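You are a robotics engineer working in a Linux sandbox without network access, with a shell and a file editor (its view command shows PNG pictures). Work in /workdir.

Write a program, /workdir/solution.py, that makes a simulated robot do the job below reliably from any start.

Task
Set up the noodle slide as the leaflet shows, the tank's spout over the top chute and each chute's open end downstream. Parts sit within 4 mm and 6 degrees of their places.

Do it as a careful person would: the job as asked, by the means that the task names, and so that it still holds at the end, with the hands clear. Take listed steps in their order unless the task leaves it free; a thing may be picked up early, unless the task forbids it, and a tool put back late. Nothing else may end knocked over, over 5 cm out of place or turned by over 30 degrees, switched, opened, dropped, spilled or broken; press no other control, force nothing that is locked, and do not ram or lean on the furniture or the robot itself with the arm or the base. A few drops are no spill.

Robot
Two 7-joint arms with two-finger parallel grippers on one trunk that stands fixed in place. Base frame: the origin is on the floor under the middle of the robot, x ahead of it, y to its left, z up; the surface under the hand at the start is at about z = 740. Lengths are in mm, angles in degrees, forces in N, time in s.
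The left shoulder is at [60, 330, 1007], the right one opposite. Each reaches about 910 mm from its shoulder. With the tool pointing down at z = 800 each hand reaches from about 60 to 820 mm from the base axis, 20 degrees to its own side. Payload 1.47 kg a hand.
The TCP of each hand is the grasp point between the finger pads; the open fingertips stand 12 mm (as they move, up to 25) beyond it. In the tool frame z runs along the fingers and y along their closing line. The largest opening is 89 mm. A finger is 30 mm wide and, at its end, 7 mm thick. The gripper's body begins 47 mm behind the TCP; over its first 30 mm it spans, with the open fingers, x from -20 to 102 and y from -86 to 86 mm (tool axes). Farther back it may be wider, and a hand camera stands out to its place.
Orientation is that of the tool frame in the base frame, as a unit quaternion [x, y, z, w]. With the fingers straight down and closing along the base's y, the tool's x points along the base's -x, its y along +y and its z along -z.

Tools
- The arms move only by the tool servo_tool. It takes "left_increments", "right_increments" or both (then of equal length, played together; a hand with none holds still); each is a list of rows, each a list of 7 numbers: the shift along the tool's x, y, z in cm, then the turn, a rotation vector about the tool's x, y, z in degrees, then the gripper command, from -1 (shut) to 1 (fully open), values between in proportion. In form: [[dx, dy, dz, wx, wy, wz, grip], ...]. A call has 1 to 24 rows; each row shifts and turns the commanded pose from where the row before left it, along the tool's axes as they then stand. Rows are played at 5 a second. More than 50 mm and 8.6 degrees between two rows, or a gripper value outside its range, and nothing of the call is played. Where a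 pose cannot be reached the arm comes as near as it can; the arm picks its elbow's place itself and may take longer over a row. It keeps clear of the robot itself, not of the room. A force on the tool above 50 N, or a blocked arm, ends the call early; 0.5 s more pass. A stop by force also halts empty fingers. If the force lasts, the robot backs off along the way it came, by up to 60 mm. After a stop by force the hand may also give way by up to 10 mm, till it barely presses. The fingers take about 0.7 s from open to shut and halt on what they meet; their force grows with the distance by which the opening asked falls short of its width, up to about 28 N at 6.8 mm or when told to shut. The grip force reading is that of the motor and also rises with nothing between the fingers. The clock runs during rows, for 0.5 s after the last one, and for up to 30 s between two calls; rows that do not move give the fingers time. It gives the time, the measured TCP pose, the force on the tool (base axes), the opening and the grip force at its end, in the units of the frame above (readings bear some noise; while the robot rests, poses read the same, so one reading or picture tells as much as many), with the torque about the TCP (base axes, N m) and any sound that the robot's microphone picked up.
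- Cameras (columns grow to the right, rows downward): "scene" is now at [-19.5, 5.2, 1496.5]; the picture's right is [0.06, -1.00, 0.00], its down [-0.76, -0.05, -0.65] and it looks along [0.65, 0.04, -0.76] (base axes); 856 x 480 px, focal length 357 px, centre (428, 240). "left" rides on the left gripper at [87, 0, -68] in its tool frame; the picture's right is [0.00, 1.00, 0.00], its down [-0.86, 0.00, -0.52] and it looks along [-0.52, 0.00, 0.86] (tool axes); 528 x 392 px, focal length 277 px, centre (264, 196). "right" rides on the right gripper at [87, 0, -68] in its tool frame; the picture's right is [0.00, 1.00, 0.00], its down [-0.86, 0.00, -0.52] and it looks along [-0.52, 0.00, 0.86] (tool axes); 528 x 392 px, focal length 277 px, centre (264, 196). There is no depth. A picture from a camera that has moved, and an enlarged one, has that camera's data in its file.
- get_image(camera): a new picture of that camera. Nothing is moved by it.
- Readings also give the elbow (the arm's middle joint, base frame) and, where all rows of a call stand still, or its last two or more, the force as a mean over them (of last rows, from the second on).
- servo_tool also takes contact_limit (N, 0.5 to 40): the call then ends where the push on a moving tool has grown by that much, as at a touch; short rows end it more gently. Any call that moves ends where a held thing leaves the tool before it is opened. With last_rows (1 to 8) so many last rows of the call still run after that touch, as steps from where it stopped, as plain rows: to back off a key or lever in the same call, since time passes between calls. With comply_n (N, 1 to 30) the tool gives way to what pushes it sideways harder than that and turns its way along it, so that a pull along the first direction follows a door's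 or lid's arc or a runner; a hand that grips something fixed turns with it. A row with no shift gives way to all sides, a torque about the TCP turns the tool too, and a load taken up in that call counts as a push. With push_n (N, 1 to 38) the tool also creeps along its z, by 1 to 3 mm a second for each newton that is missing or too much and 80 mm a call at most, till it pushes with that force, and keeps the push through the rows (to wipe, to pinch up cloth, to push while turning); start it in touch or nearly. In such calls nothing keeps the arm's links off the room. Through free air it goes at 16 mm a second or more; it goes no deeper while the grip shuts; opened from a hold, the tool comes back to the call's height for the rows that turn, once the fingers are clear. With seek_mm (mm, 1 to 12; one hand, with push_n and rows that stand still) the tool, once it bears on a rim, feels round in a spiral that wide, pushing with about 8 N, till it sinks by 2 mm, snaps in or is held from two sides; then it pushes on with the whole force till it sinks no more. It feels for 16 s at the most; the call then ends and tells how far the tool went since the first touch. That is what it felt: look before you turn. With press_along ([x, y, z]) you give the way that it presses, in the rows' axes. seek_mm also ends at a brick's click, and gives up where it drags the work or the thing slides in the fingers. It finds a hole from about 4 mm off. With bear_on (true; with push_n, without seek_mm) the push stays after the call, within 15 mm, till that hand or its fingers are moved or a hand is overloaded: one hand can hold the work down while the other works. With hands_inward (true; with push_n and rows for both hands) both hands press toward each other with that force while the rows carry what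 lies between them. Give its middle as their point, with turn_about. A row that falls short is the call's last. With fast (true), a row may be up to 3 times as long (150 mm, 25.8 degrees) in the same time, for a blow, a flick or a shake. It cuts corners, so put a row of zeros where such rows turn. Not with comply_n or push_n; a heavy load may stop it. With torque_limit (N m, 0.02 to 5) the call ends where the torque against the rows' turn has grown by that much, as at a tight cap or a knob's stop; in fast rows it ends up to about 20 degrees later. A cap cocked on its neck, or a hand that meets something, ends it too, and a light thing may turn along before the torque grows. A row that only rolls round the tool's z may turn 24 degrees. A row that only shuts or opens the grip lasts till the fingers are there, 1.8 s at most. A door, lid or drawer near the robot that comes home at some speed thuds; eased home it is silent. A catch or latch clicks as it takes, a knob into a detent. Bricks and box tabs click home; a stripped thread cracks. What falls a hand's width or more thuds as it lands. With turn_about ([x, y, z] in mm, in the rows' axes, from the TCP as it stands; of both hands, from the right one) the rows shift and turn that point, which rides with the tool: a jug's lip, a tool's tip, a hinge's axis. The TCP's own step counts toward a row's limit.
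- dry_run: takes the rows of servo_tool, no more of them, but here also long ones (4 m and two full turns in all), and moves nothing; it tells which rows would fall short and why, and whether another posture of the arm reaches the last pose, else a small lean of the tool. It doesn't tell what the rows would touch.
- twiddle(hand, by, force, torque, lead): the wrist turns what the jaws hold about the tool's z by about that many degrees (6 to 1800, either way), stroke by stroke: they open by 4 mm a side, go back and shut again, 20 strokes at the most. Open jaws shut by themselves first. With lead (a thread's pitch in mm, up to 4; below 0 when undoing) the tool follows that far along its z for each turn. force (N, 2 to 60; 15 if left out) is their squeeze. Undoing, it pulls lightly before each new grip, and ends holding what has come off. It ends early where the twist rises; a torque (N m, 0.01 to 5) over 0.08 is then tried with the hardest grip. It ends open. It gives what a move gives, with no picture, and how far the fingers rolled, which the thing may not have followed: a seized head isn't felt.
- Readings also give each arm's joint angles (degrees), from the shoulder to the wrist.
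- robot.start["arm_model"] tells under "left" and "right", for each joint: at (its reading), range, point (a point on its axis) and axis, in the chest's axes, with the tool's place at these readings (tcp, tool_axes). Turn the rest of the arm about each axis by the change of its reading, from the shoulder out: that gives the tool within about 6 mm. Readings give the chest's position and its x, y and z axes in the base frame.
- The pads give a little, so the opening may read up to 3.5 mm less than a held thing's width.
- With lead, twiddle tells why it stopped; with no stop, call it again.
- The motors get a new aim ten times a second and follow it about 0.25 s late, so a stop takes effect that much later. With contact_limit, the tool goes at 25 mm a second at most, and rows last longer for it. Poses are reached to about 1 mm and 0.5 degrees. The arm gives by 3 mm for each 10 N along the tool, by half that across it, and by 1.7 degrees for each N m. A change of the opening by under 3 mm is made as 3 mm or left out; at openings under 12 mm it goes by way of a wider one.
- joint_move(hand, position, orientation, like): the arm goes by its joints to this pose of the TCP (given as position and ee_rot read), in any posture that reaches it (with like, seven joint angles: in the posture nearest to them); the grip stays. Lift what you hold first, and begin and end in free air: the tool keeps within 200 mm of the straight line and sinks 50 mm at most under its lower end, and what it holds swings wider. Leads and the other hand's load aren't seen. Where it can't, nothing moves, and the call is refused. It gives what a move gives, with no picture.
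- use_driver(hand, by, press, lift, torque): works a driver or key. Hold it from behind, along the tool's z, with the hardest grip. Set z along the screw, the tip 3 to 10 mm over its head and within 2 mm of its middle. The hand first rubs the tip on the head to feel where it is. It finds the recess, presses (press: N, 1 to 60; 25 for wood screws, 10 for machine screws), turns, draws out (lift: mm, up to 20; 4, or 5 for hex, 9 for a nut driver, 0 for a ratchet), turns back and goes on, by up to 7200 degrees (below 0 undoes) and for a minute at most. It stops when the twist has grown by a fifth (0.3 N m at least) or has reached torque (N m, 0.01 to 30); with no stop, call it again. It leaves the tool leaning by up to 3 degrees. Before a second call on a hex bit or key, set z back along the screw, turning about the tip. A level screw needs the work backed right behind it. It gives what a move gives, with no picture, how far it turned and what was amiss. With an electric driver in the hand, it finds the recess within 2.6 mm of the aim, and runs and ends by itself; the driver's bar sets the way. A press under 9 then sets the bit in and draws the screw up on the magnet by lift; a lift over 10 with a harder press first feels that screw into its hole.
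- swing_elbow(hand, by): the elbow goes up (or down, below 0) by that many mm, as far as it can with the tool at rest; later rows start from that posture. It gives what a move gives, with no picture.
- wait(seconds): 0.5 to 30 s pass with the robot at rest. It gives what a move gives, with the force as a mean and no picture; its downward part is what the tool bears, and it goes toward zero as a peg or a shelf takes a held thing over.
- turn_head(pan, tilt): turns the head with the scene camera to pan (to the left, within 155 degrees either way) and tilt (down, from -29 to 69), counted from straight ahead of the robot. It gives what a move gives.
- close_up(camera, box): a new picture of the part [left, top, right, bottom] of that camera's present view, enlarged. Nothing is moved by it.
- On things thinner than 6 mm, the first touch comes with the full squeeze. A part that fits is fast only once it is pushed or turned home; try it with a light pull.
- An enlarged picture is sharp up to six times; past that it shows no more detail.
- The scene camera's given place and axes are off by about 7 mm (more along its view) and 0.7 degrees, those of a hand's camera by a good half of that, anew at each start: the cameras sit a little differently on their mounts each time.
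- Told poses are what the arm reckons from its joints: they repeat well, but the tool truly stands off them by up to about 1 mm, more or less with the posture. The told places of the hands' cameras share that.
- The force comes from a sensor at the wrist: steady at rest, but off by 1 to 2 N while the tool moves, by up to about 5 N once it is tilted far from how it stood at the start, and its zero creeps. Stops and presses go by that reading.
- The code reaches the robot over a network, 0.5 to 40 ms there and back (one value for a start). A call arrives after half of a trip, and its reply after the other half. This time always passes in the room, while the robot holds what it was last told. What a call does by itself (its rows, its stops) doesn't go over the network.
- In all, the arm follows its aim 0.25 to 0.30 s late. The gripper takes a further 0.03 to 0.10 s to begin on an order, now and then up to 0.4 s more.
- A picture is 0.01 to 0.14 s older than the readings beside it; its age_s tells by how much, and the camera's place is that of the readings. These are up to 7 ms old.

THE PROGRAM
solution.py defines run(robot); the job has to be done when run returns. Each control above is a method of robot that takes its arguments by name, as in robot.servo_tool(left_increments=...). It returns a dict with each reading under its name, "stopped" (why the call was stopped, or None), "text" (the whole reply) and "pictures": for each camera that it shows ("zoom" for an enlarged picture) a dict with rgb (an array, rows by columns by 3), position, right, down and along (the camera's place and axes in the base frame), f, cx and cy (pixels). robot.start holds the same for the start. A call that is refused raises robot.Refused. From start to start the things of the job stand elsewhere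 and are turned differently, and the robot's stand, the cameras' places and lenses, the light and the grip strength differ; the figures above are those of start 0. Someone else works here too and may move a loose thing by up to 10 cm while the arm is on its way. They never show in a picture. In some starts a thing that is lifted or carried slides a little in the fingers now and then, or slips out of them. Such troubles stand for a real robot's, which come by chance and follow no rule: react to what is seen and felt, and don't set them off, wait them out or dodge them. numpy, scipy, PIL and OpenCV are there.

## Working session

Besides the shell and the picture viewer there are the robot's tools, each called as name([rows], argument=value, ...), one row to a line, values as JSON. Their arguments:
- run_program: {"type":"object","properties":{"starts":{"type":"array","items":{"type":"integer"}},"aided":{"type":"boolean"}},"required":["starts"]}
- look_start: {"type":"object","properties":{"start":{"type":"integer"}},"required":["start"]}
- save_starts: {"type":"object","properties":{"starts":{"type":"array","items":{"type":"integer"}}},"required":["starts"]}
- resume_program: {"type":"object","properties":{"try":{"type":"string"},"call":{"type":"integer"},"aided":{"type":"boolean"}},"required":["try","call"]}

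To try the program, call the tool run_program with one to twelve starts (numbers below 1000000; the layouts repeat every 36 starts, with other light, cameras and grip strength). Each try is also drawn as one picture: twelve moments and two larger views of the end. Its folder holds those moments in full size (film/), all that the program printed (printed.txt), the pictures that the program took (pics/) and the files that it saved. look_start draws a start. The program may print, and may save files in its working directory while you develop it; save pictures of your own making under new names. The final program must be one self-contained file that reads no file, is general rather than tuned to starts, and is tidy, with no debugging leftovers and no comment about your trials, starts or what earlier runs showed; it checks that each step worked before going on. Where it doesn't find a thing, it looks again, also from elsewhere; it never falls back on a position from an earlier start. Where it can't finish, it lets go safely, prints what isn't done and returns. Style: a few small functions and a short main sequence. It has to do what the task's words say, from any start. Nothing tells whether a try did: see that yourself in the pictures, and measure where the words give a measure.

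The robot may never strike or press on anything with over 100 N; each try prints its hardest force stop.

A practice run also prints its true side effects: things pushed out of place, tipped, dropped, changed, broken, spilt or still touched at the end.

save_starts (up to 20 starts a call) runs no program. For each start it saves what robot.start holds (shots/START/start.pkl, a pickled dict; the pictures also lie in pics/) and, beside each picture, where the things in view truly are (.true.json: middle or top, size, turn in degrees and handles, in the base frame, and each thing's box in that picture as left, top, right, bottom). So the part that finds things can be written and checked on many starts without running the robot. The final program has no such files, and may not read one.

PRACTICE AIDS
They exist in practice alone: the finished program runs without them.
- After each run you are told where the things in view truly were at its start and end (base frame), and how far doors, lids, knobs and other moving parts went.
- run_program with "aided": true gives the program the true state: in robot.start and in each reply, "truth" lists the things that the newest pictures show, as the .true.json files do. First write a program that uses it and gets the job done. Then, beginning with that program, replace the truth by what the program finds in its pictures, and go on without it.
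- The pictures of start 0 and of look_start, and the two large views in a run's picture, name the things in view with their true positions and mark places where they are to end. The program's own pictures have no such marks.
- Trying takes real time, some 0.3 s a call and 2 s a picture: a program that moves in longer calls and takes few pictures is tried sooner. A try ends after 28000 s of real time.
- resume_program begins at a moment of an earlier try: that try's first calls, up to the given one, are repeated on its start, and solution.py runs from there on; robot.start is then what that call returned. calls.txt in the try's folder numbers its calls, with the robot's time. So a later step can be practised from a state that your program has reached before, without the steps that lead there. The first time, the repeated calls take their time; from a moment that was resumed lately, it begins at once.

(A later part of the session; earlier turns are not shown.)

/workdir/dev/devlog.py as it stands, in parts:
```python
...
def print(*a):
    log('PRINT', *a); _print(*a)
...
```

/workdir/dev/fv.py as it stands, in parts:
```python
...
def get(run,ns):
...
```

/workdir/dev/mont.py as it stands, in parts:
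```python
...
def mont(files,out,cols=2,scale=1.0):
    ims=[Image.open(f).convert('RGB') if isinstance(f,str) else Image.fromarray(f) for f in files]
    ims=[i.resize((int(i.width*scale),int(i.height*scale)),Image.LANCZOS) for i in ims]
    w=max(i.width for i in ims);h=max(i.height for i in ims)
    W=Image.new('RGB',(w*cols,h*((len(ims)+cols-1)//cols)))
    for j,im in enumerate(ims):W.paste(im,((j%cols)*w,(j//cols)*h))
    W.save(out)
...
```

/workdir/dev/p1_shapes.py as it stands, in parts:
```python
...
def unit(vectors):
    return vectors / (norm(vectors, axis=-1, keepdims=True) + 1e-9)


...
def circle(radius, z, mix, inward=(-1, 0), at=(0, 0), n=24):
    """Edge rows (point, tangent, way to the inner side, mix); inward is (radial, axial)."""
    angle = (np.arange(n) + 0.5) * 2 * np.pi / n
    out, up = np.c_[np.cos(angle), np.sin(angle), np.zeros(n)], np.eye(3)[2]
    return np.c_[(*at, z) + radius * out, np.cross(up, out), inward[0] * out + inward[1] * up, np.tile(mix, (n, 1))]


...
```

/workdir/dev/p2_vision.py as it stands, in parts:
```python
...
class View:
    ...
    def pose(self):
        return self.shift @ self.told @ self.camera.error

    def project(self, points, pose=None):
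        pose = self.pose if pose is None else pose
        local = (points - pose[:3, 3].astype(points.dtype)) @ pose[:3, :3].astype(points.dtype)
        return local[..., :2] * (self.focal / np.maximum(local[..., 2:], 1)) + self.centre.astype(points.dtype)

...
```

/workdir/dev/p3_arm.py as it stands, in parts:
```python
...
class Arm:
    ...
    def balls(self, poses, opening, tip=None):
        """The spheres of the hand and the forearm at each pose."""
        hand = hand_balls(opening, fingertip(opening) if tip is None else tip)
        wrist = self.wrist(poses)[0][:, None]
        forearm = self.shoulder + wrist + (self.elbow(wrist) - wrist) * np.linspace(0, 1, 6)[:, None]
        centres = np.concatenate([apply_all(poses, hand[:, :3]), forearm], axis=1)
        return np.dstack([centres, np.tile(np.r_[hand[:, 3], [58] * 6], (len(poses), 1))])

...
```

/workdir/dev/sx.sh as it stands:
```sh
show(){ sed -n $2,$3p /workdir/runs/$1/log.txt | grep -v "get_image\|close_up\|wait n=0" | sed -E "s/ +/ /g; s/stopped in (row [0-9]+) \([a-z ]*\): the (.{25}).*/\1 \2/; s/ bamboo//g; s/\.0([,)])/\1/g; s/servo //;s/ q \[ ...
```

View /workdir/pics/m.png

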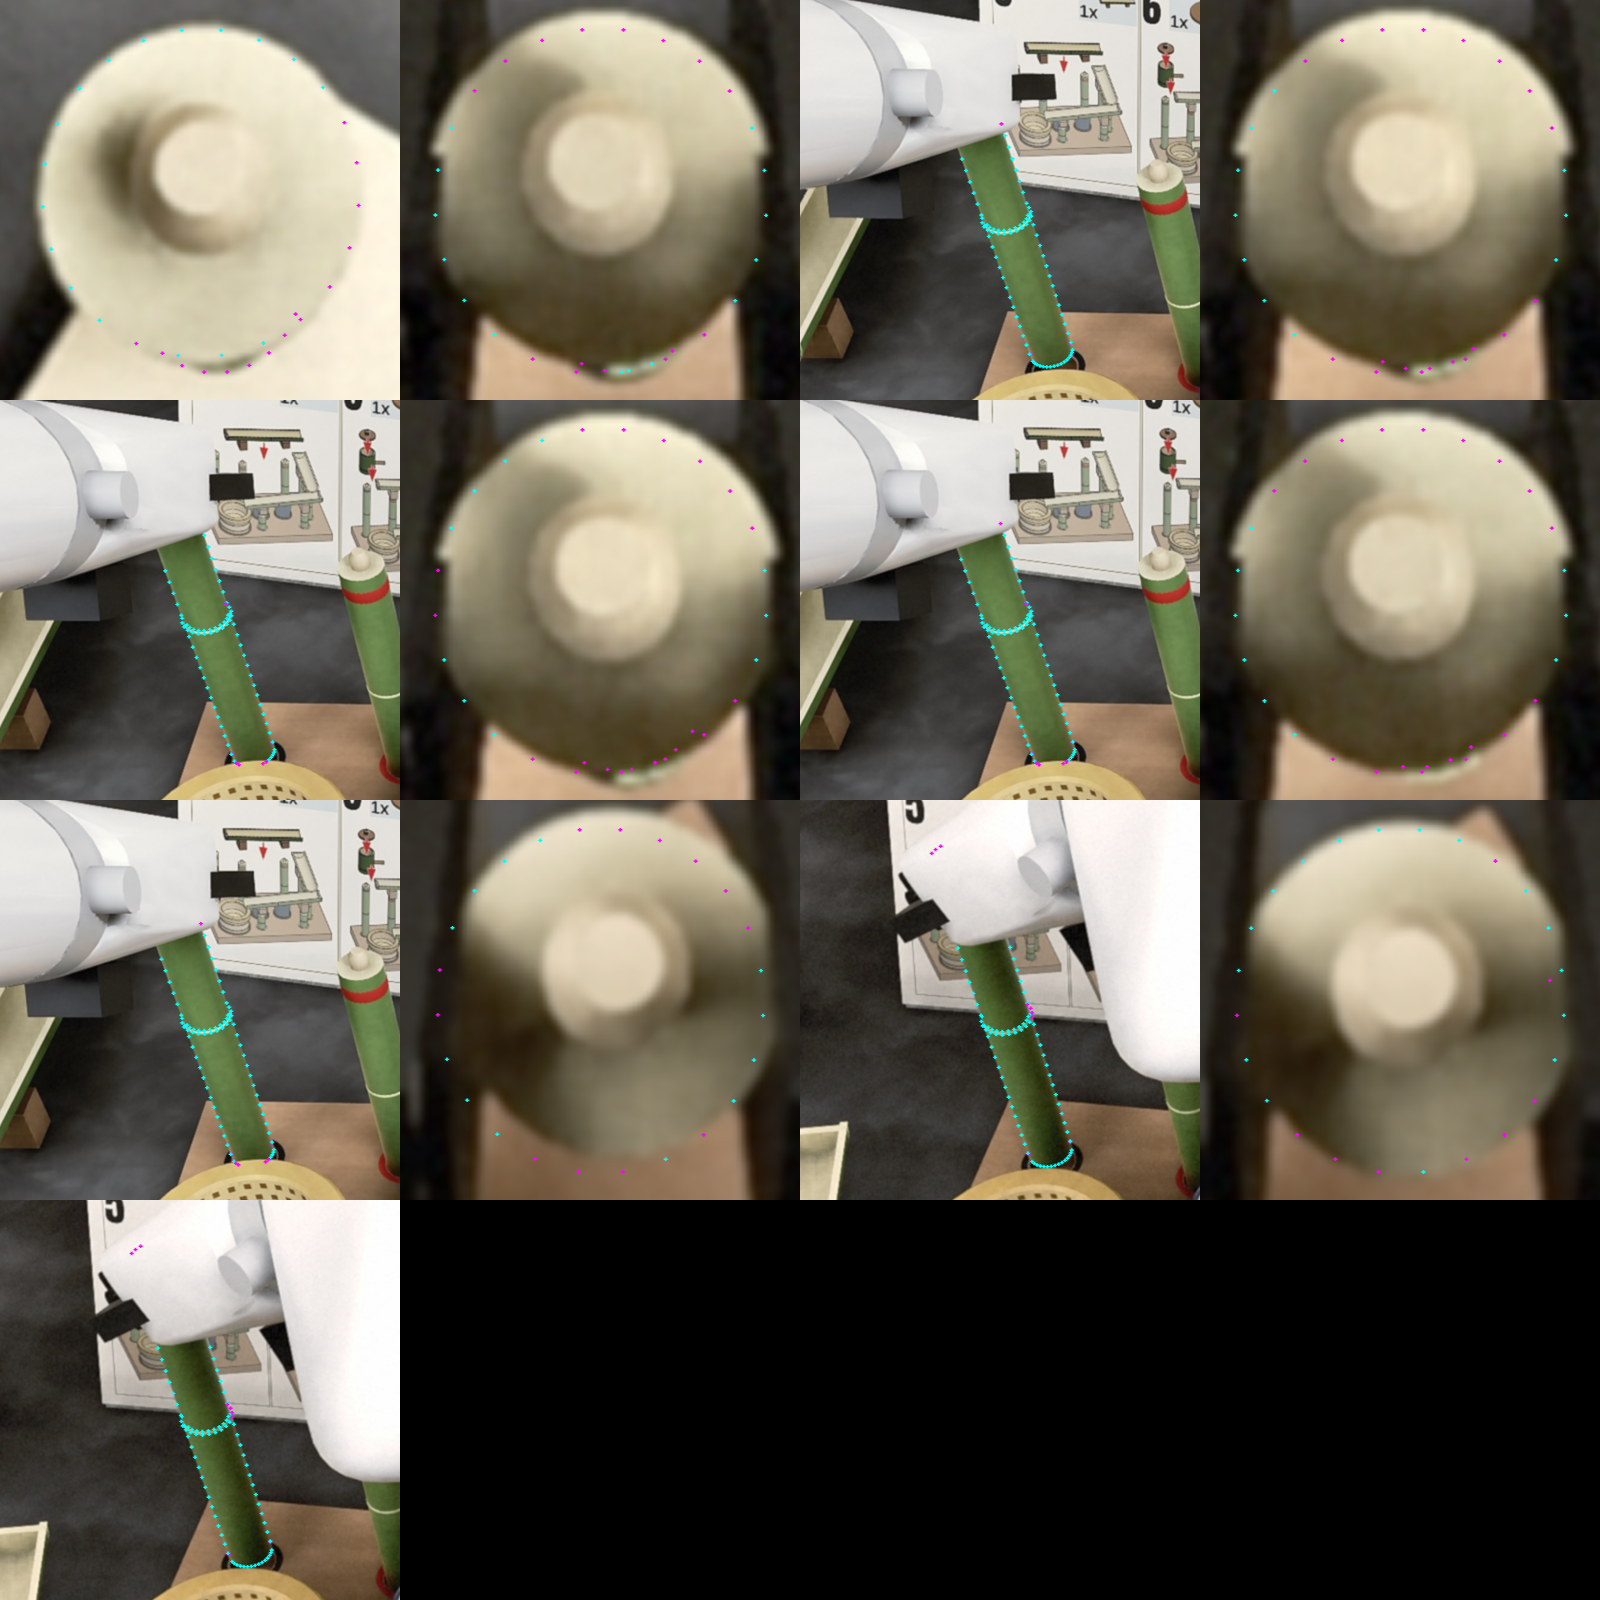

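```bash
cd /workdir/dev; sh sx.sh 015_start45 465 556 | grep -v "^ c.*n=2 " | uniq | cut -c1-170 | tail -62; echo; sed -n 600,628p ../runs/015_start45/log.txt | grep "^  c.*servo\|PRINT\|MOVE" | sed -E "s/ +/ /g" | cut -c1-150; echo; sed -n 876,886p ../runs/015_start17/log.txt | grep "^  c.*servo\|PRINT\|MOVE\|joint" | sed -E "s/ +/ /g" | cut -c1-150
```

```text
MOVE short post right cost 20 sink 18 [ 17. 784. -198. -2. 25. 0.] [602.4 24.7 746. ] cpu 64
 c318 t=437.6 n=1 r [723.6, 53, 973.2] F [0.1, -0.6, 1.6] w 41.7 
 c319 t=438.7 n=1 r [723.3, 53.7, 993.0] F [-0.2, -0.5, 1.6] w 41.7 
 c320 t=441.0 n=5 r [810, -102, 992.8] F [0.1, -0.6, 1.7] w 41.7 
 c321 t=442.3 n=3 r [808.9, -101.6, 879.5] F [0.1, -0.5, 1.4] w 41.7 
 FIT45 follow_thing short post sup 0.90 n91 [0.9] d [0.23 1.42 0.25 0. 0. 0. ] at [812.6 -99.6 740.2] tilt 0.0 sh [0. 0. 0.]
 c324 t=447.4 n=8 r [809.8, -101.6, 810.0] F [0.1, -0.6, 1.8] w 41.7 {'contact_limit': 6} 
 FIT46 follow_thing short post sup 0.78 n102 [0.3 0.9] d [0.49 0.05 0.34 0. 0. 0. ] at [813.1 -99.5 740.6] tilt 0.0 sh [0. 0. 0.]
 c328 t=450.5 n=1 r [809.8, -100.5, 809.9] F [0, -0.6, 1.7] w 24.2 
 c329 t=451.9 n=4 r [810.1, -100.1, 841.9] F [0.1, -0.5, 1.5] w 24.2 
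 T [('short post', (814, -99, 816), 173, 0)]
 FIT47 measure_load short post sup 0.68 n173 [0.3 0.8] d [-1.03 0.77 0.16 -0.26 -0.3 -0.12] at [ 812.5 -100.5 772. ] tilt 0.4 sh [-1. -1.3 -0.5]
 c333 t=454.5 n=4 r [809.5, -100, 985.4] F [0.1, -0.7, 1.5] w 24.2 
 T [('short post', (813, -99, 959), 173, 0)]
 c334 t=456.6 n=7 r [598.8, 24, 985.3] F [0.3, -0.5, 1.5] w 24.2 
 T [('short post', (603, 24, 959), 158, 1)]
 c335 t=457.9 n=4 r [599.1, 26.3, 846.6] F [0.1, -0.4, 1.6] w 24.2 
 T [('short post', (603, 27, 820), 158, 0)]
 T [('short post', (603, 26, 820), 158, 0)]
 FIT48 measure_load short post sup 0.34 n95 [0.2 0.1] d [ 3.56 1.2 -3.3 -0.23 0.82 -0.14] at [605.8 25. 782.1] tilt 0.8 sh [ 0.1 -0.3 -0.3]
 FIT49 measure_load short post sup 0.47 n53 [0.] d [ 2.7 0.63 -2.49 -0.17 -5.47 -0.7 ] at [579.8 25.2 780.9] tilt 20.6 sh [ 0.1 -0.2 -0.3]
 c339 t=462.5 n=3 r [596.9, 24.9, 834.2] F [0.3, -0.6, 1.4] w 24.2 
 T [('short post', (601, 25, 808), 157, 1)]
 T [('short post', (601, 25, 808), 158, 1)]
 FIT50 measure_load short post sup 0.34 n97 [0.2 0.3] d [ 1.22 0.28 -0.63 -0.15 0.64 -0.11] at [604.1 24.3 771.4] tilt 0.6 sh [-0.1 -0.2 -0.2]
 FIT51 measure_load short post sup 0.50 n36 [0.] d [-8.77 -0.16 4.38 0. 5.38 0.02] at [586.8 25.3 749.6] tilt 9.7 sh [-0.2 -0.1 -0.3]
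 FIT52 measure_load short post sup 0.46 n28 [0.2] d [-0.02 -0.05 7.51 -0.01 -1.35 -0.02] at [576.1 25.2 743.5] tilt 26.4 sh [-0.2 -0.2 -0.3]
 T [('short post', (599, 26, 808), 158, 1)]
 T [('short post', (600, 26, 808), 158, 1)]
 T [('short post', (600, 26, 807), 158, 2)]
 T [('short post', (599, 26, 808), 158, 1)]
 c348 t=471.8 n=14 r [594.9, 24.8, 833.5] F [0.4, -0.4, 2.5] w 24.2 {'contact_limit': 5} row 4 force on the tool changed
 T [('short post', (599, 25, 807), 158, 3)]
 c349 t=472.6 n=1 r [596.3, 24.5, 833.4] F [1.1, -0.3, 3.7] w 24.2 
 T [('short post', (600, 25, 807), 157, 3)]
 T [('short post', (600, 25, 807), 158, 3)]
 FIT53 measure_load short post sup 0.39 n97 [0.1 0.2] d [-0.85 0.2 0.68 -0.14 -0.72 -0.11] at [601.4 23.2 769.7] tilt 1.2 sh [ 0.1 -0.1 -0.5]
 FIT54 measure_load short post sup 0.74 n34 [0. 0.] d [-8.63 0.19 5.87 -0.01 16.73 0.01] at [602.8 23.4 749.7] tilt 1.5 sh [ 0.1 -0.1 -0.6]
 c353 t=477.1 n=3 r [595.2, 24, 912.6] F [-0.1, -0.9, 1.1] w 24.2 
 T [('short post', (599, 24, 886), 158, 3)]
 c354 t=477.8 n=1 r [597.9, 25.4, 914.6] F [0.1, -0.8, 1.4] w 24.2 
 T [('short post', (601, 26, 889), 158, 4)]
 T [('short post', (601, 26, 828), 158, 4)]
 T [('short post', (600, 25, 828), 158, 4)]
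 FIT55 measure_load short post sup 0.34 n121 [0. 0.] d [-1.76 0.14 1.86 0.18 0.15 0.2 ] at [602. 24.8 769.1] tilt 0.3 sh [ 0.1 0. -0.3]
 FIT56 measure_load short post sup 0.39 n105 [0.2 0.2] d [ 10.52 -0.54 6.32 0.08 -16.49 0.23] at [584.4 25.7 748.4] tilt 16.3 sh [ 0.1 -0.1 -0.3]
 FIT57 measure_load short post sup 0.50 n66 [0.2 0.2] d [ 4.11 -0.72 1.48 -0.04 4.41 -0.62] at [579.5 24.8 751.1] tilt 20.4 sh [ 0. -0.1 -0.4]
 T [('short post', (601, 26, 829), 158, 4)]
 T [('short post', (601, 26, 829), 158, 5)]
 T [('short post', (601, 25, 829), 158, 4)]
 c363 t=489.2 n=13 r [598.8, 26.2, 833.3] F [0.5, -1, 1.7] w 24.2 {'contact_limit': 5} row 13 force on the tool changed
 T [('short post', (602, 27, 807), 158, 5)]
 c364 t=490.2 n=1 r [598.6, 25.3, 832.9] F [0, -1, 1.2] w 41.7 
 T [('short post', (635, 24, 776), 90, 90)]
 c365 t=491.7 n=5 r [598.6, 25.4, 902.8] F [0.1, -1, 0.9] w 41.7 
 FIT58 transfer short post sup 0.28 n173 [0.1 0.5] d [-0.33 -1.15 -2.9 -3.31 2.65 0.02] at [600.9 22. 745.4] tilt 4.1 sh [ 0.4 -0.2 -0.3]
PRINT the short post did not stay
 c369 t=494.4 n=5 r [598.3, 25.8, 972.8] F [-0.1, -0.8, 0.9] w 41.7 

MOVE short post right cost 67 sink 18 [ 11. 781. -198. -56. 38. 0.] [602.4 24.7 746. ] cpu 100
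 c414 t=593.6 servo n=1 r [396.6, -4.0, 1057.9] q [ -8 -30 45 130 31 50 -23] F [-0.2, -1.0, 1.1] w 41.7 
 c415 t=597.0 servo n=14 r [791.7, -185.2, 1056.4] q [-138 -61 114 40 24 74 53] F [1.6, -0.4, 1.8] w 41.7 
 c416 t=598.5 servo n=5 r [825.7, -177.6, 881.0] q [-140 -75 119 44 26 59 59] F [1.2, -0.3, 2.8] w 41.7 
 c419 t=602.9 servo n=8 r [827.7, -177.1, 808.4] q [-139 -81 120 46 28 52 61] F [1.2, -0.4, 1.8] w 41.7 {'contact_limit': 6} 
 c422 t=605.0 servo n=1 r [827.5, -177.0, 808.7] q [-139 -81 120 46 28 52 61] F [1.1, -0.6, 2.0] w 24.2 
 c423 t=606.4 servo n=4 r [827.5, -176.8, 840.9] q [-139 -78 119 46 28 55 60] F [1.2, -0.6, 1.4] w 24.2 
 c427 t=609.6 servo n=4 r [816.1, -177.9, 983.4] q [-140 -68 115 38 27 69 55] F [1.1, -0.8, 1.5] w 24.2 
 c428 t=612.7 servo n=9 r [599.1, 25.4, 985.6] q [-82 -36 110 108 18 28 29] F [0.7, -1.2, 2.0] w 24.2 
 c429 t=614.1 servo n=4 r [599.9, 25.7, 854.7] q [-92 -45 127 112 27 11 27] F [-2.7, -2.2, 17.2] w 24.2 
PRINT the right arm fell short
 c430 t=615.0 servo n=2 r [598.3, 25.2, 904.7] q [-88 -40 120 112 22 18 28] F [0.5, -1.2, 2.1] w 24.2 

MOVE longest post left cost 1 sink 18 [ 7. 614. -66. -7. -0. -0.] [679.4 308.4 746. ] cpu 58
 c557 t=697.9 servo n=1 l [256.5, 680.1, 1148.2] q [ -49 17 -17 66 -174 -94 175] F [0.2, -0.2, 0.5] w 42.0 
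 c558 t=698.8 servo n=16 l [274.6, 678.3, 1146.2] q [ -48 18 -17 63 -174 -95 175] F [0.2, 0.0, 0.3] w 42.0 
PRINT the left arm fell short
 c559 t=699.5 servo n=5 l [273.3, 678.4, 1147.9] q [ -47 18 -17 64 -174 -94 175] F [0.1, -0.2, 0.5] w 42.0 
```

```bash
cd /workdir/dev; sh sx.sh 015_start15 819 838 | cut -c1-170; for n in 682,712 768,795 1131,1158 1256,1282; do sed -n ${n}p ../runs/015_start45/log.txt | grep "^  c.*servo\|PRINT\|MOVE" | sed -E "s/ +/ /g" | cut -c1-130 | (head -1; tail -3); done
```

```text
MOVE long chute left cost 18 sink 10.0 [ -3. 503. -220. 6. -0. 0.] [628.9 56.4 912. ] cpu 61
 c542 t=653.3 n=1 l [588.3, -69.5, 985.2] F [0.2, -0.1, -0.1] w 64.0 
 c543 t=654.4 n=2 l [588.8, -69.3, 1024.8] F [-0.1, 0, -0.1] w 64.0 
 c544 t=657.2 n=11 l [562.8, 306, 1025.8] F [-0.2, -0.2, -0.5] w 64.0 
 c545 t=658.7 n=5 l [562.3, 305, 856.2] F [-0.1, -0.5, 0.0] w 64.0 
 FIT86 follow_thing long chute sup 0.99 n70 [1.] d [ 1.76 1.02 -0.25 0. 0. 0.02] at [564.6 306.8 740.1] tilt 0.0 sh [0. 0. 0.]
 c548 t=663.1 n=8 l [564.8, 306.6, 786.8] F [0, 0, -0.2] w 64.0 {'contact_limit': 6} 
 FIT87 follow_thing long chute sup 0.96 n54 [1.] d [ 0.46 0.22 -0.42 0. 0. 0. ] at [565. 307. 739.6] tilt 0.0 sh [0. 0. 0.]
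 c551 t=665.8 n=1 l [564.9, 306.7, 787.1] F [0.7, -0.1, 2.1] w 43.6 
 T [('long chute', (564, 306, 766), -177, 0)]
 c552 t=667.2 n=4 l [565.1, 306.2, 818.8] F [-0.1, -0.4, -0.4] w 0.0 row 4 held thing left the tool;
 T [('long chute', (564, 309, 766), 177, 0)]
PRINT row 4 held thing left the tool;
 c553 t=668.7 n=1 l [565.2, 306.1, 818.7] F [0, -0.3, -0.4] w 64.0 
 c554 t=670.3 n=5 l [564.6, 306.6, 889.3] F [-0.1, -0.1, -0.2] w 64.0 
MOVE short post right cost 173 sink 18 [ 38. 574. -230. 133. -44. -10.] [602.4 24.7 746. ] cpu 126
MOVE short post right cost 145 sink 18 [ 38. 484. -231. -44. -18. -9.] [602.4 24.7 746. ] cpu 158
MOVE short post left cost 183 sink 18 [ -19. 408. -234. 19. -18. 1.] [602.4 24.7 746. ] cpu 194
MOVE short post right cost 149 sink 18 [ 43. 543. -232. 4. -18. -6.] [602.4 24.7 746. ] cpu 250
```

```bash
cd /workdir/dev; for n in 682,712 768,795 1131,1158 1256,1282; do sed -n ${n}p ../runs/015_start45/log.txt | grep "^  c.*servo\|PRINT\|MOVE" | sed -E "s/ +/ /g" | cut -c1-130 | tail -4; echo; done; sed -n 820,884p ../runs/015_start17/log.txt | grep "^  c.*servo\|PRINT\|MOVE\|joint" | sed -E "s/ +/ /g" | cut -c1-120 | tail -12; python3 fv.py 015_start45:47,48,50,53
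```

```text
 c494 t=745.7 servo n=1 r [582.9, 15.0, 873.7] q [ 17 41 23 129 12 -59 -18] F [0.7, -1.5, 4.0] w 24.2 
 c495 t=746.7 servo n=2 r [583.9, 18.0, 845.0] q [ 17 47 22 126 9 -64 -17] F [-2.0, 0.1, 18.4] w 24.2 
PRINT the right arm fell short
 c496 t=747.6 servo n=1 r [583.0, 14.9, 853.9] q [ 17 44 22 128 10 -61 -18] F [0.6, -1.5, 4.0] w 24.2 

 c561 t=878.6 servo n=13 r [584.7, 14.3, 876.0] q [-123 -42 155 130 4 -58 16] F [0.8, -1.7, 4.1] w 24.2 
 c562 t=879.5 servo n=2 r [585.0, 15.9, 846.6] q [-120 -50 152 127 5 -63 22] F [-2.1, -1.8, 19.6] w 24.2 
PRINT the right arm fell short
 c563 t=880.3 servo n=1 r [584.6, 14.7, 854.8] q [-119 -47 150 128 3 -60 22] F [0.5, -1.8, 3.9] w 24.2 

 c805 t=1204.9 servo n=13 l [585.6, 35.6, 874.3] q [ -30 34 58 129 -176 38 148] F [0.0, -0.2, -0.5] w 23.8 
 c806 t=1205.9 servo n=2 l [586.0, 31.6, 845.5] q [ -43 63 70 129 -175 45 117] F [-3.2, 0.9, 16.1] w 23.8 
PRINT the left arm fell short
 c807 t=1206.6 servo n=1 l [586.6, 33.6, 856.1] q [ -44 61 71 129 -172 43 116] F [-0.2, -0.1, -0.5] w 23.8 

 c912 t=1433.2 servo n=13 r [583.2, 13.3, 876.6] q [ -22 36 56 125 -167 41 142] F [1.0, -2.0, 3.8] w 23.8 
 c913 t=1434.2 servo n=2 r [585.8, 16.2, 845.5] q [ -19 43 54 125 -172 47 142] F [-0.8, -2.8, 18.9] w 23.8 
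PRINT the right arm fell short
 c914 t=1434.9 servo n=1 r [584.7, 14.6, 854.5] q [ -20 40 55 125 -170 44 141] F [1.0, -2.1, 3.8] w 23.8 

 c540 t=682.6 servo n=2 l [667.4, 400.4, 941.3] q [ -59 24 49 112 -145 0 123] F [0.6, -0.2, 0.2] w 23.2 
 c541 t=683.5 servo n=2 l [667.3, 400.6, 940.9] q [ -61 25 52 112 -147 2 124] F [0.7, -0.2, 0.2] w 23.2 
 c542 t=684.5 servo n=2 l [667.7, 400.9, 941.1] q [ -59 24 49 112 -145 1 123] F [0.5, 0.0, 0.1] w 23.2 
 c543 t=685.4 servo n=2 l [667.5, 399.9, 940.8] q [ -61 25 51 112 -146 2 124] F [0.6, -0.3, 0.0] w 23.2 
 c544 t=687.1 servo n=5 l [667.1, 400.5, 936.1] q [ -60 25 50 112 -146 2 123] F [0.4, -0.3, 1.1] w 23.2 {'contact_limit'
 c545 t=688.0 servo n=1 l [667.1, 400.5, 936.0] q [ -60 25 51 112 -146 2 123] F [0.7, -0.1, 0.6] w 42.0 
 c546 t=689.7 servo n=5 l [667.5, 400.3, 1006.2] q [ -45 14 31 108 -131 -11 117] F [0.5, -0.4, 0.4] w 42.0 
 c549 t=692.1 servo n=4 l [667.2, 400.0, 1149.4] q [ -2 12 -14 80 -156 -37 154] F [0.6, 0.1, 0.2] w 42.0 
 c550 t=696.3 servo n=17 l [256.4, 680.2, 1148.3] q [ -49 17 -17 66 -174 -94 175] F [0.2, -0.3, 0.6] w 42.0 
MOVE longest post left cost 1 sink 18 [ 7. 614. -66. -7. -0. -0.] [679.4 308.4 746. ] cpu 58
 c557 t=697.9 servo n=1 l [256.5, 680.1, 1148.2] q [ -49 17 -17 66 -174 -94 175] F [0.2, -0.2, 0.5] w 42.0 
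 c558 t=698.8 servo n=16 l [274.6, 678.3, 1146.2] q [ -48 18 -17 63 -174 -95 175] F [0.2, 0.0, 0.3] w 42.0 
```

View /workdir/pics/m.png

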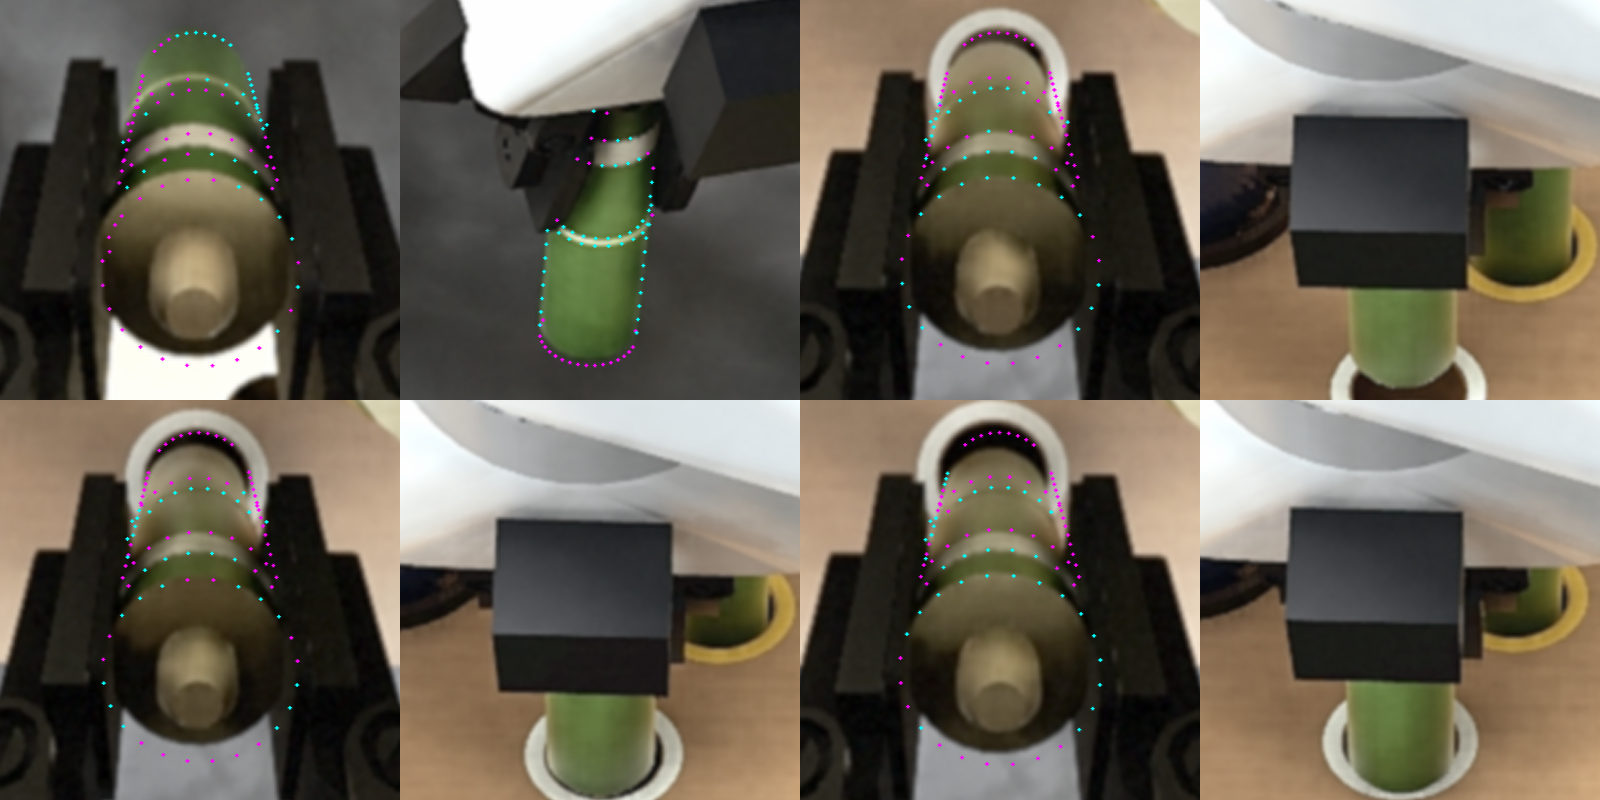

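```bash
cd /workdir/dev; sed -n 884,910p ../runs/015_start17/log.txt | grep "^  c.*servo\|PRINT\|MOVE\|joint" | sed -E "s/ +/ /g" | cut -c1-120 | head; grep -n -i "refus" ../runs/015_start17/calls.txt | head -5 | cut -c1-400; sed -n 551,554p ../runs/015_start17/calls.txt | cut -c1-300; cat > t32.py <<'E'
from fv import *
ims=[]
for a in sys.argv[1:]:
  run,ns=a.split(':')
  for f,vs,t0,t1,oth in get(run,map(int,ns.split(','))):
    v=vs[-1];im=(255*(v.rgb.clip(0,255)/255)**.7).astype(np.uint8).copy();eye=v.pose[:3,3]
    p=t0.pose[:3,3];tb=v.balls[:,:3]-p;al=tb@unit(eye-p);d=np.sqrt((tb**2).sum(1)-al**2)-v.balls[:,3]
    print(v.rgb.shape,[(i,int(v.balls[i,3]),int(d[i])) for i in np.flatnonzero(d<5)])
    for b in v.balls:
        c=v.project(b[:3]);r=b[3]*v.focal/norm(b[:3]-eye)
        if abs(c).max()<3000:cv2.circle(im,tuple(c.astype(int).tolist()),int(r),(255,0,0) if b[3]>80 else (0,0,255) if b[3]>50 else (0,200,0),1,cv2.LINE_AA)
    ims.append(cv2.resize(im,(800,450)))
mont(ims,'/workdir/pics/m.png',2)
E
python3 t32.py 015_start45:47,50 015_start17:68 015_start42:33,40,62
```

```text
 c558 t=698.8 servo n=16 l [274.6, 678.3, 1146.2] q [ -48 18 -17 63 -174 -95 175] F [0.2, 0.0, 0.3] w 42.0 
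PRINT the left arm fell short
 c559 t=699.5 servo n=5 l [273.3, 678.4, 1147.9] q [ -47 18 -17 64 -174 -94 175] F [0.1, -0.2, 0.5] w 42.0 
 c562 t=702.0 servo n=1 l [273.3, 678.1, 1150.0] q [ -48 18 -17 63 -174 -95 175] F [0.1, -0.5, 0.6] w 42.0 
 c563 t=703.6 servo n=2 l [272.1, 677.2, 1150.0] q [ -47 18 -17 64 -174 -95 175] F [0.3, -0.2, 0.4] w 42.0 
 c564 t=708.8 joint n=0 l [230.0, 680.5, 1150.0] q [-62 -15 -2 102 0 93 0] F [0.4, -0.2, 0.4] w 42.0 
MOVE longest post left cost 3 sink 18 [ 7. 614. -66. 23. -0. -0.] [679.4 308.4 746. ] cpu 59
 c571 t=710.4 servo n=1 l [229.9, 680.3, 1150.1] q [-62 -15 -2 102 0 93 0] F [0.4, -0.6, 0.4] w 42.0 
 c572 t=714.3 servo n=17 l [641.7, 395.9, 1150.0] q [-16 35 22 39 -13 108 28] F [0.3, -0.2, 0.6] w 42.0 
 c573 t=715.8 servo n=4 l [668.8, 399.6, 1010.9] q [-23 30 24 71 -12 81 30] F [0.1, -0.4, 0.4] w 42.0 
551 696.3 s close_up
552 696.3 s close_up
553 696.4 s close_up
554 696.4 s close_up
(480, 856, 3) []
(480, 856, 3) [(np.int64(134), 85, -15)]
(480, 856, 3) []
(392, 528, 3) [(np.int64(52), 26, -22)]
(480, 856, 3) []
(392, 528, 3) [(np.int64(52), 26, -23)]
```

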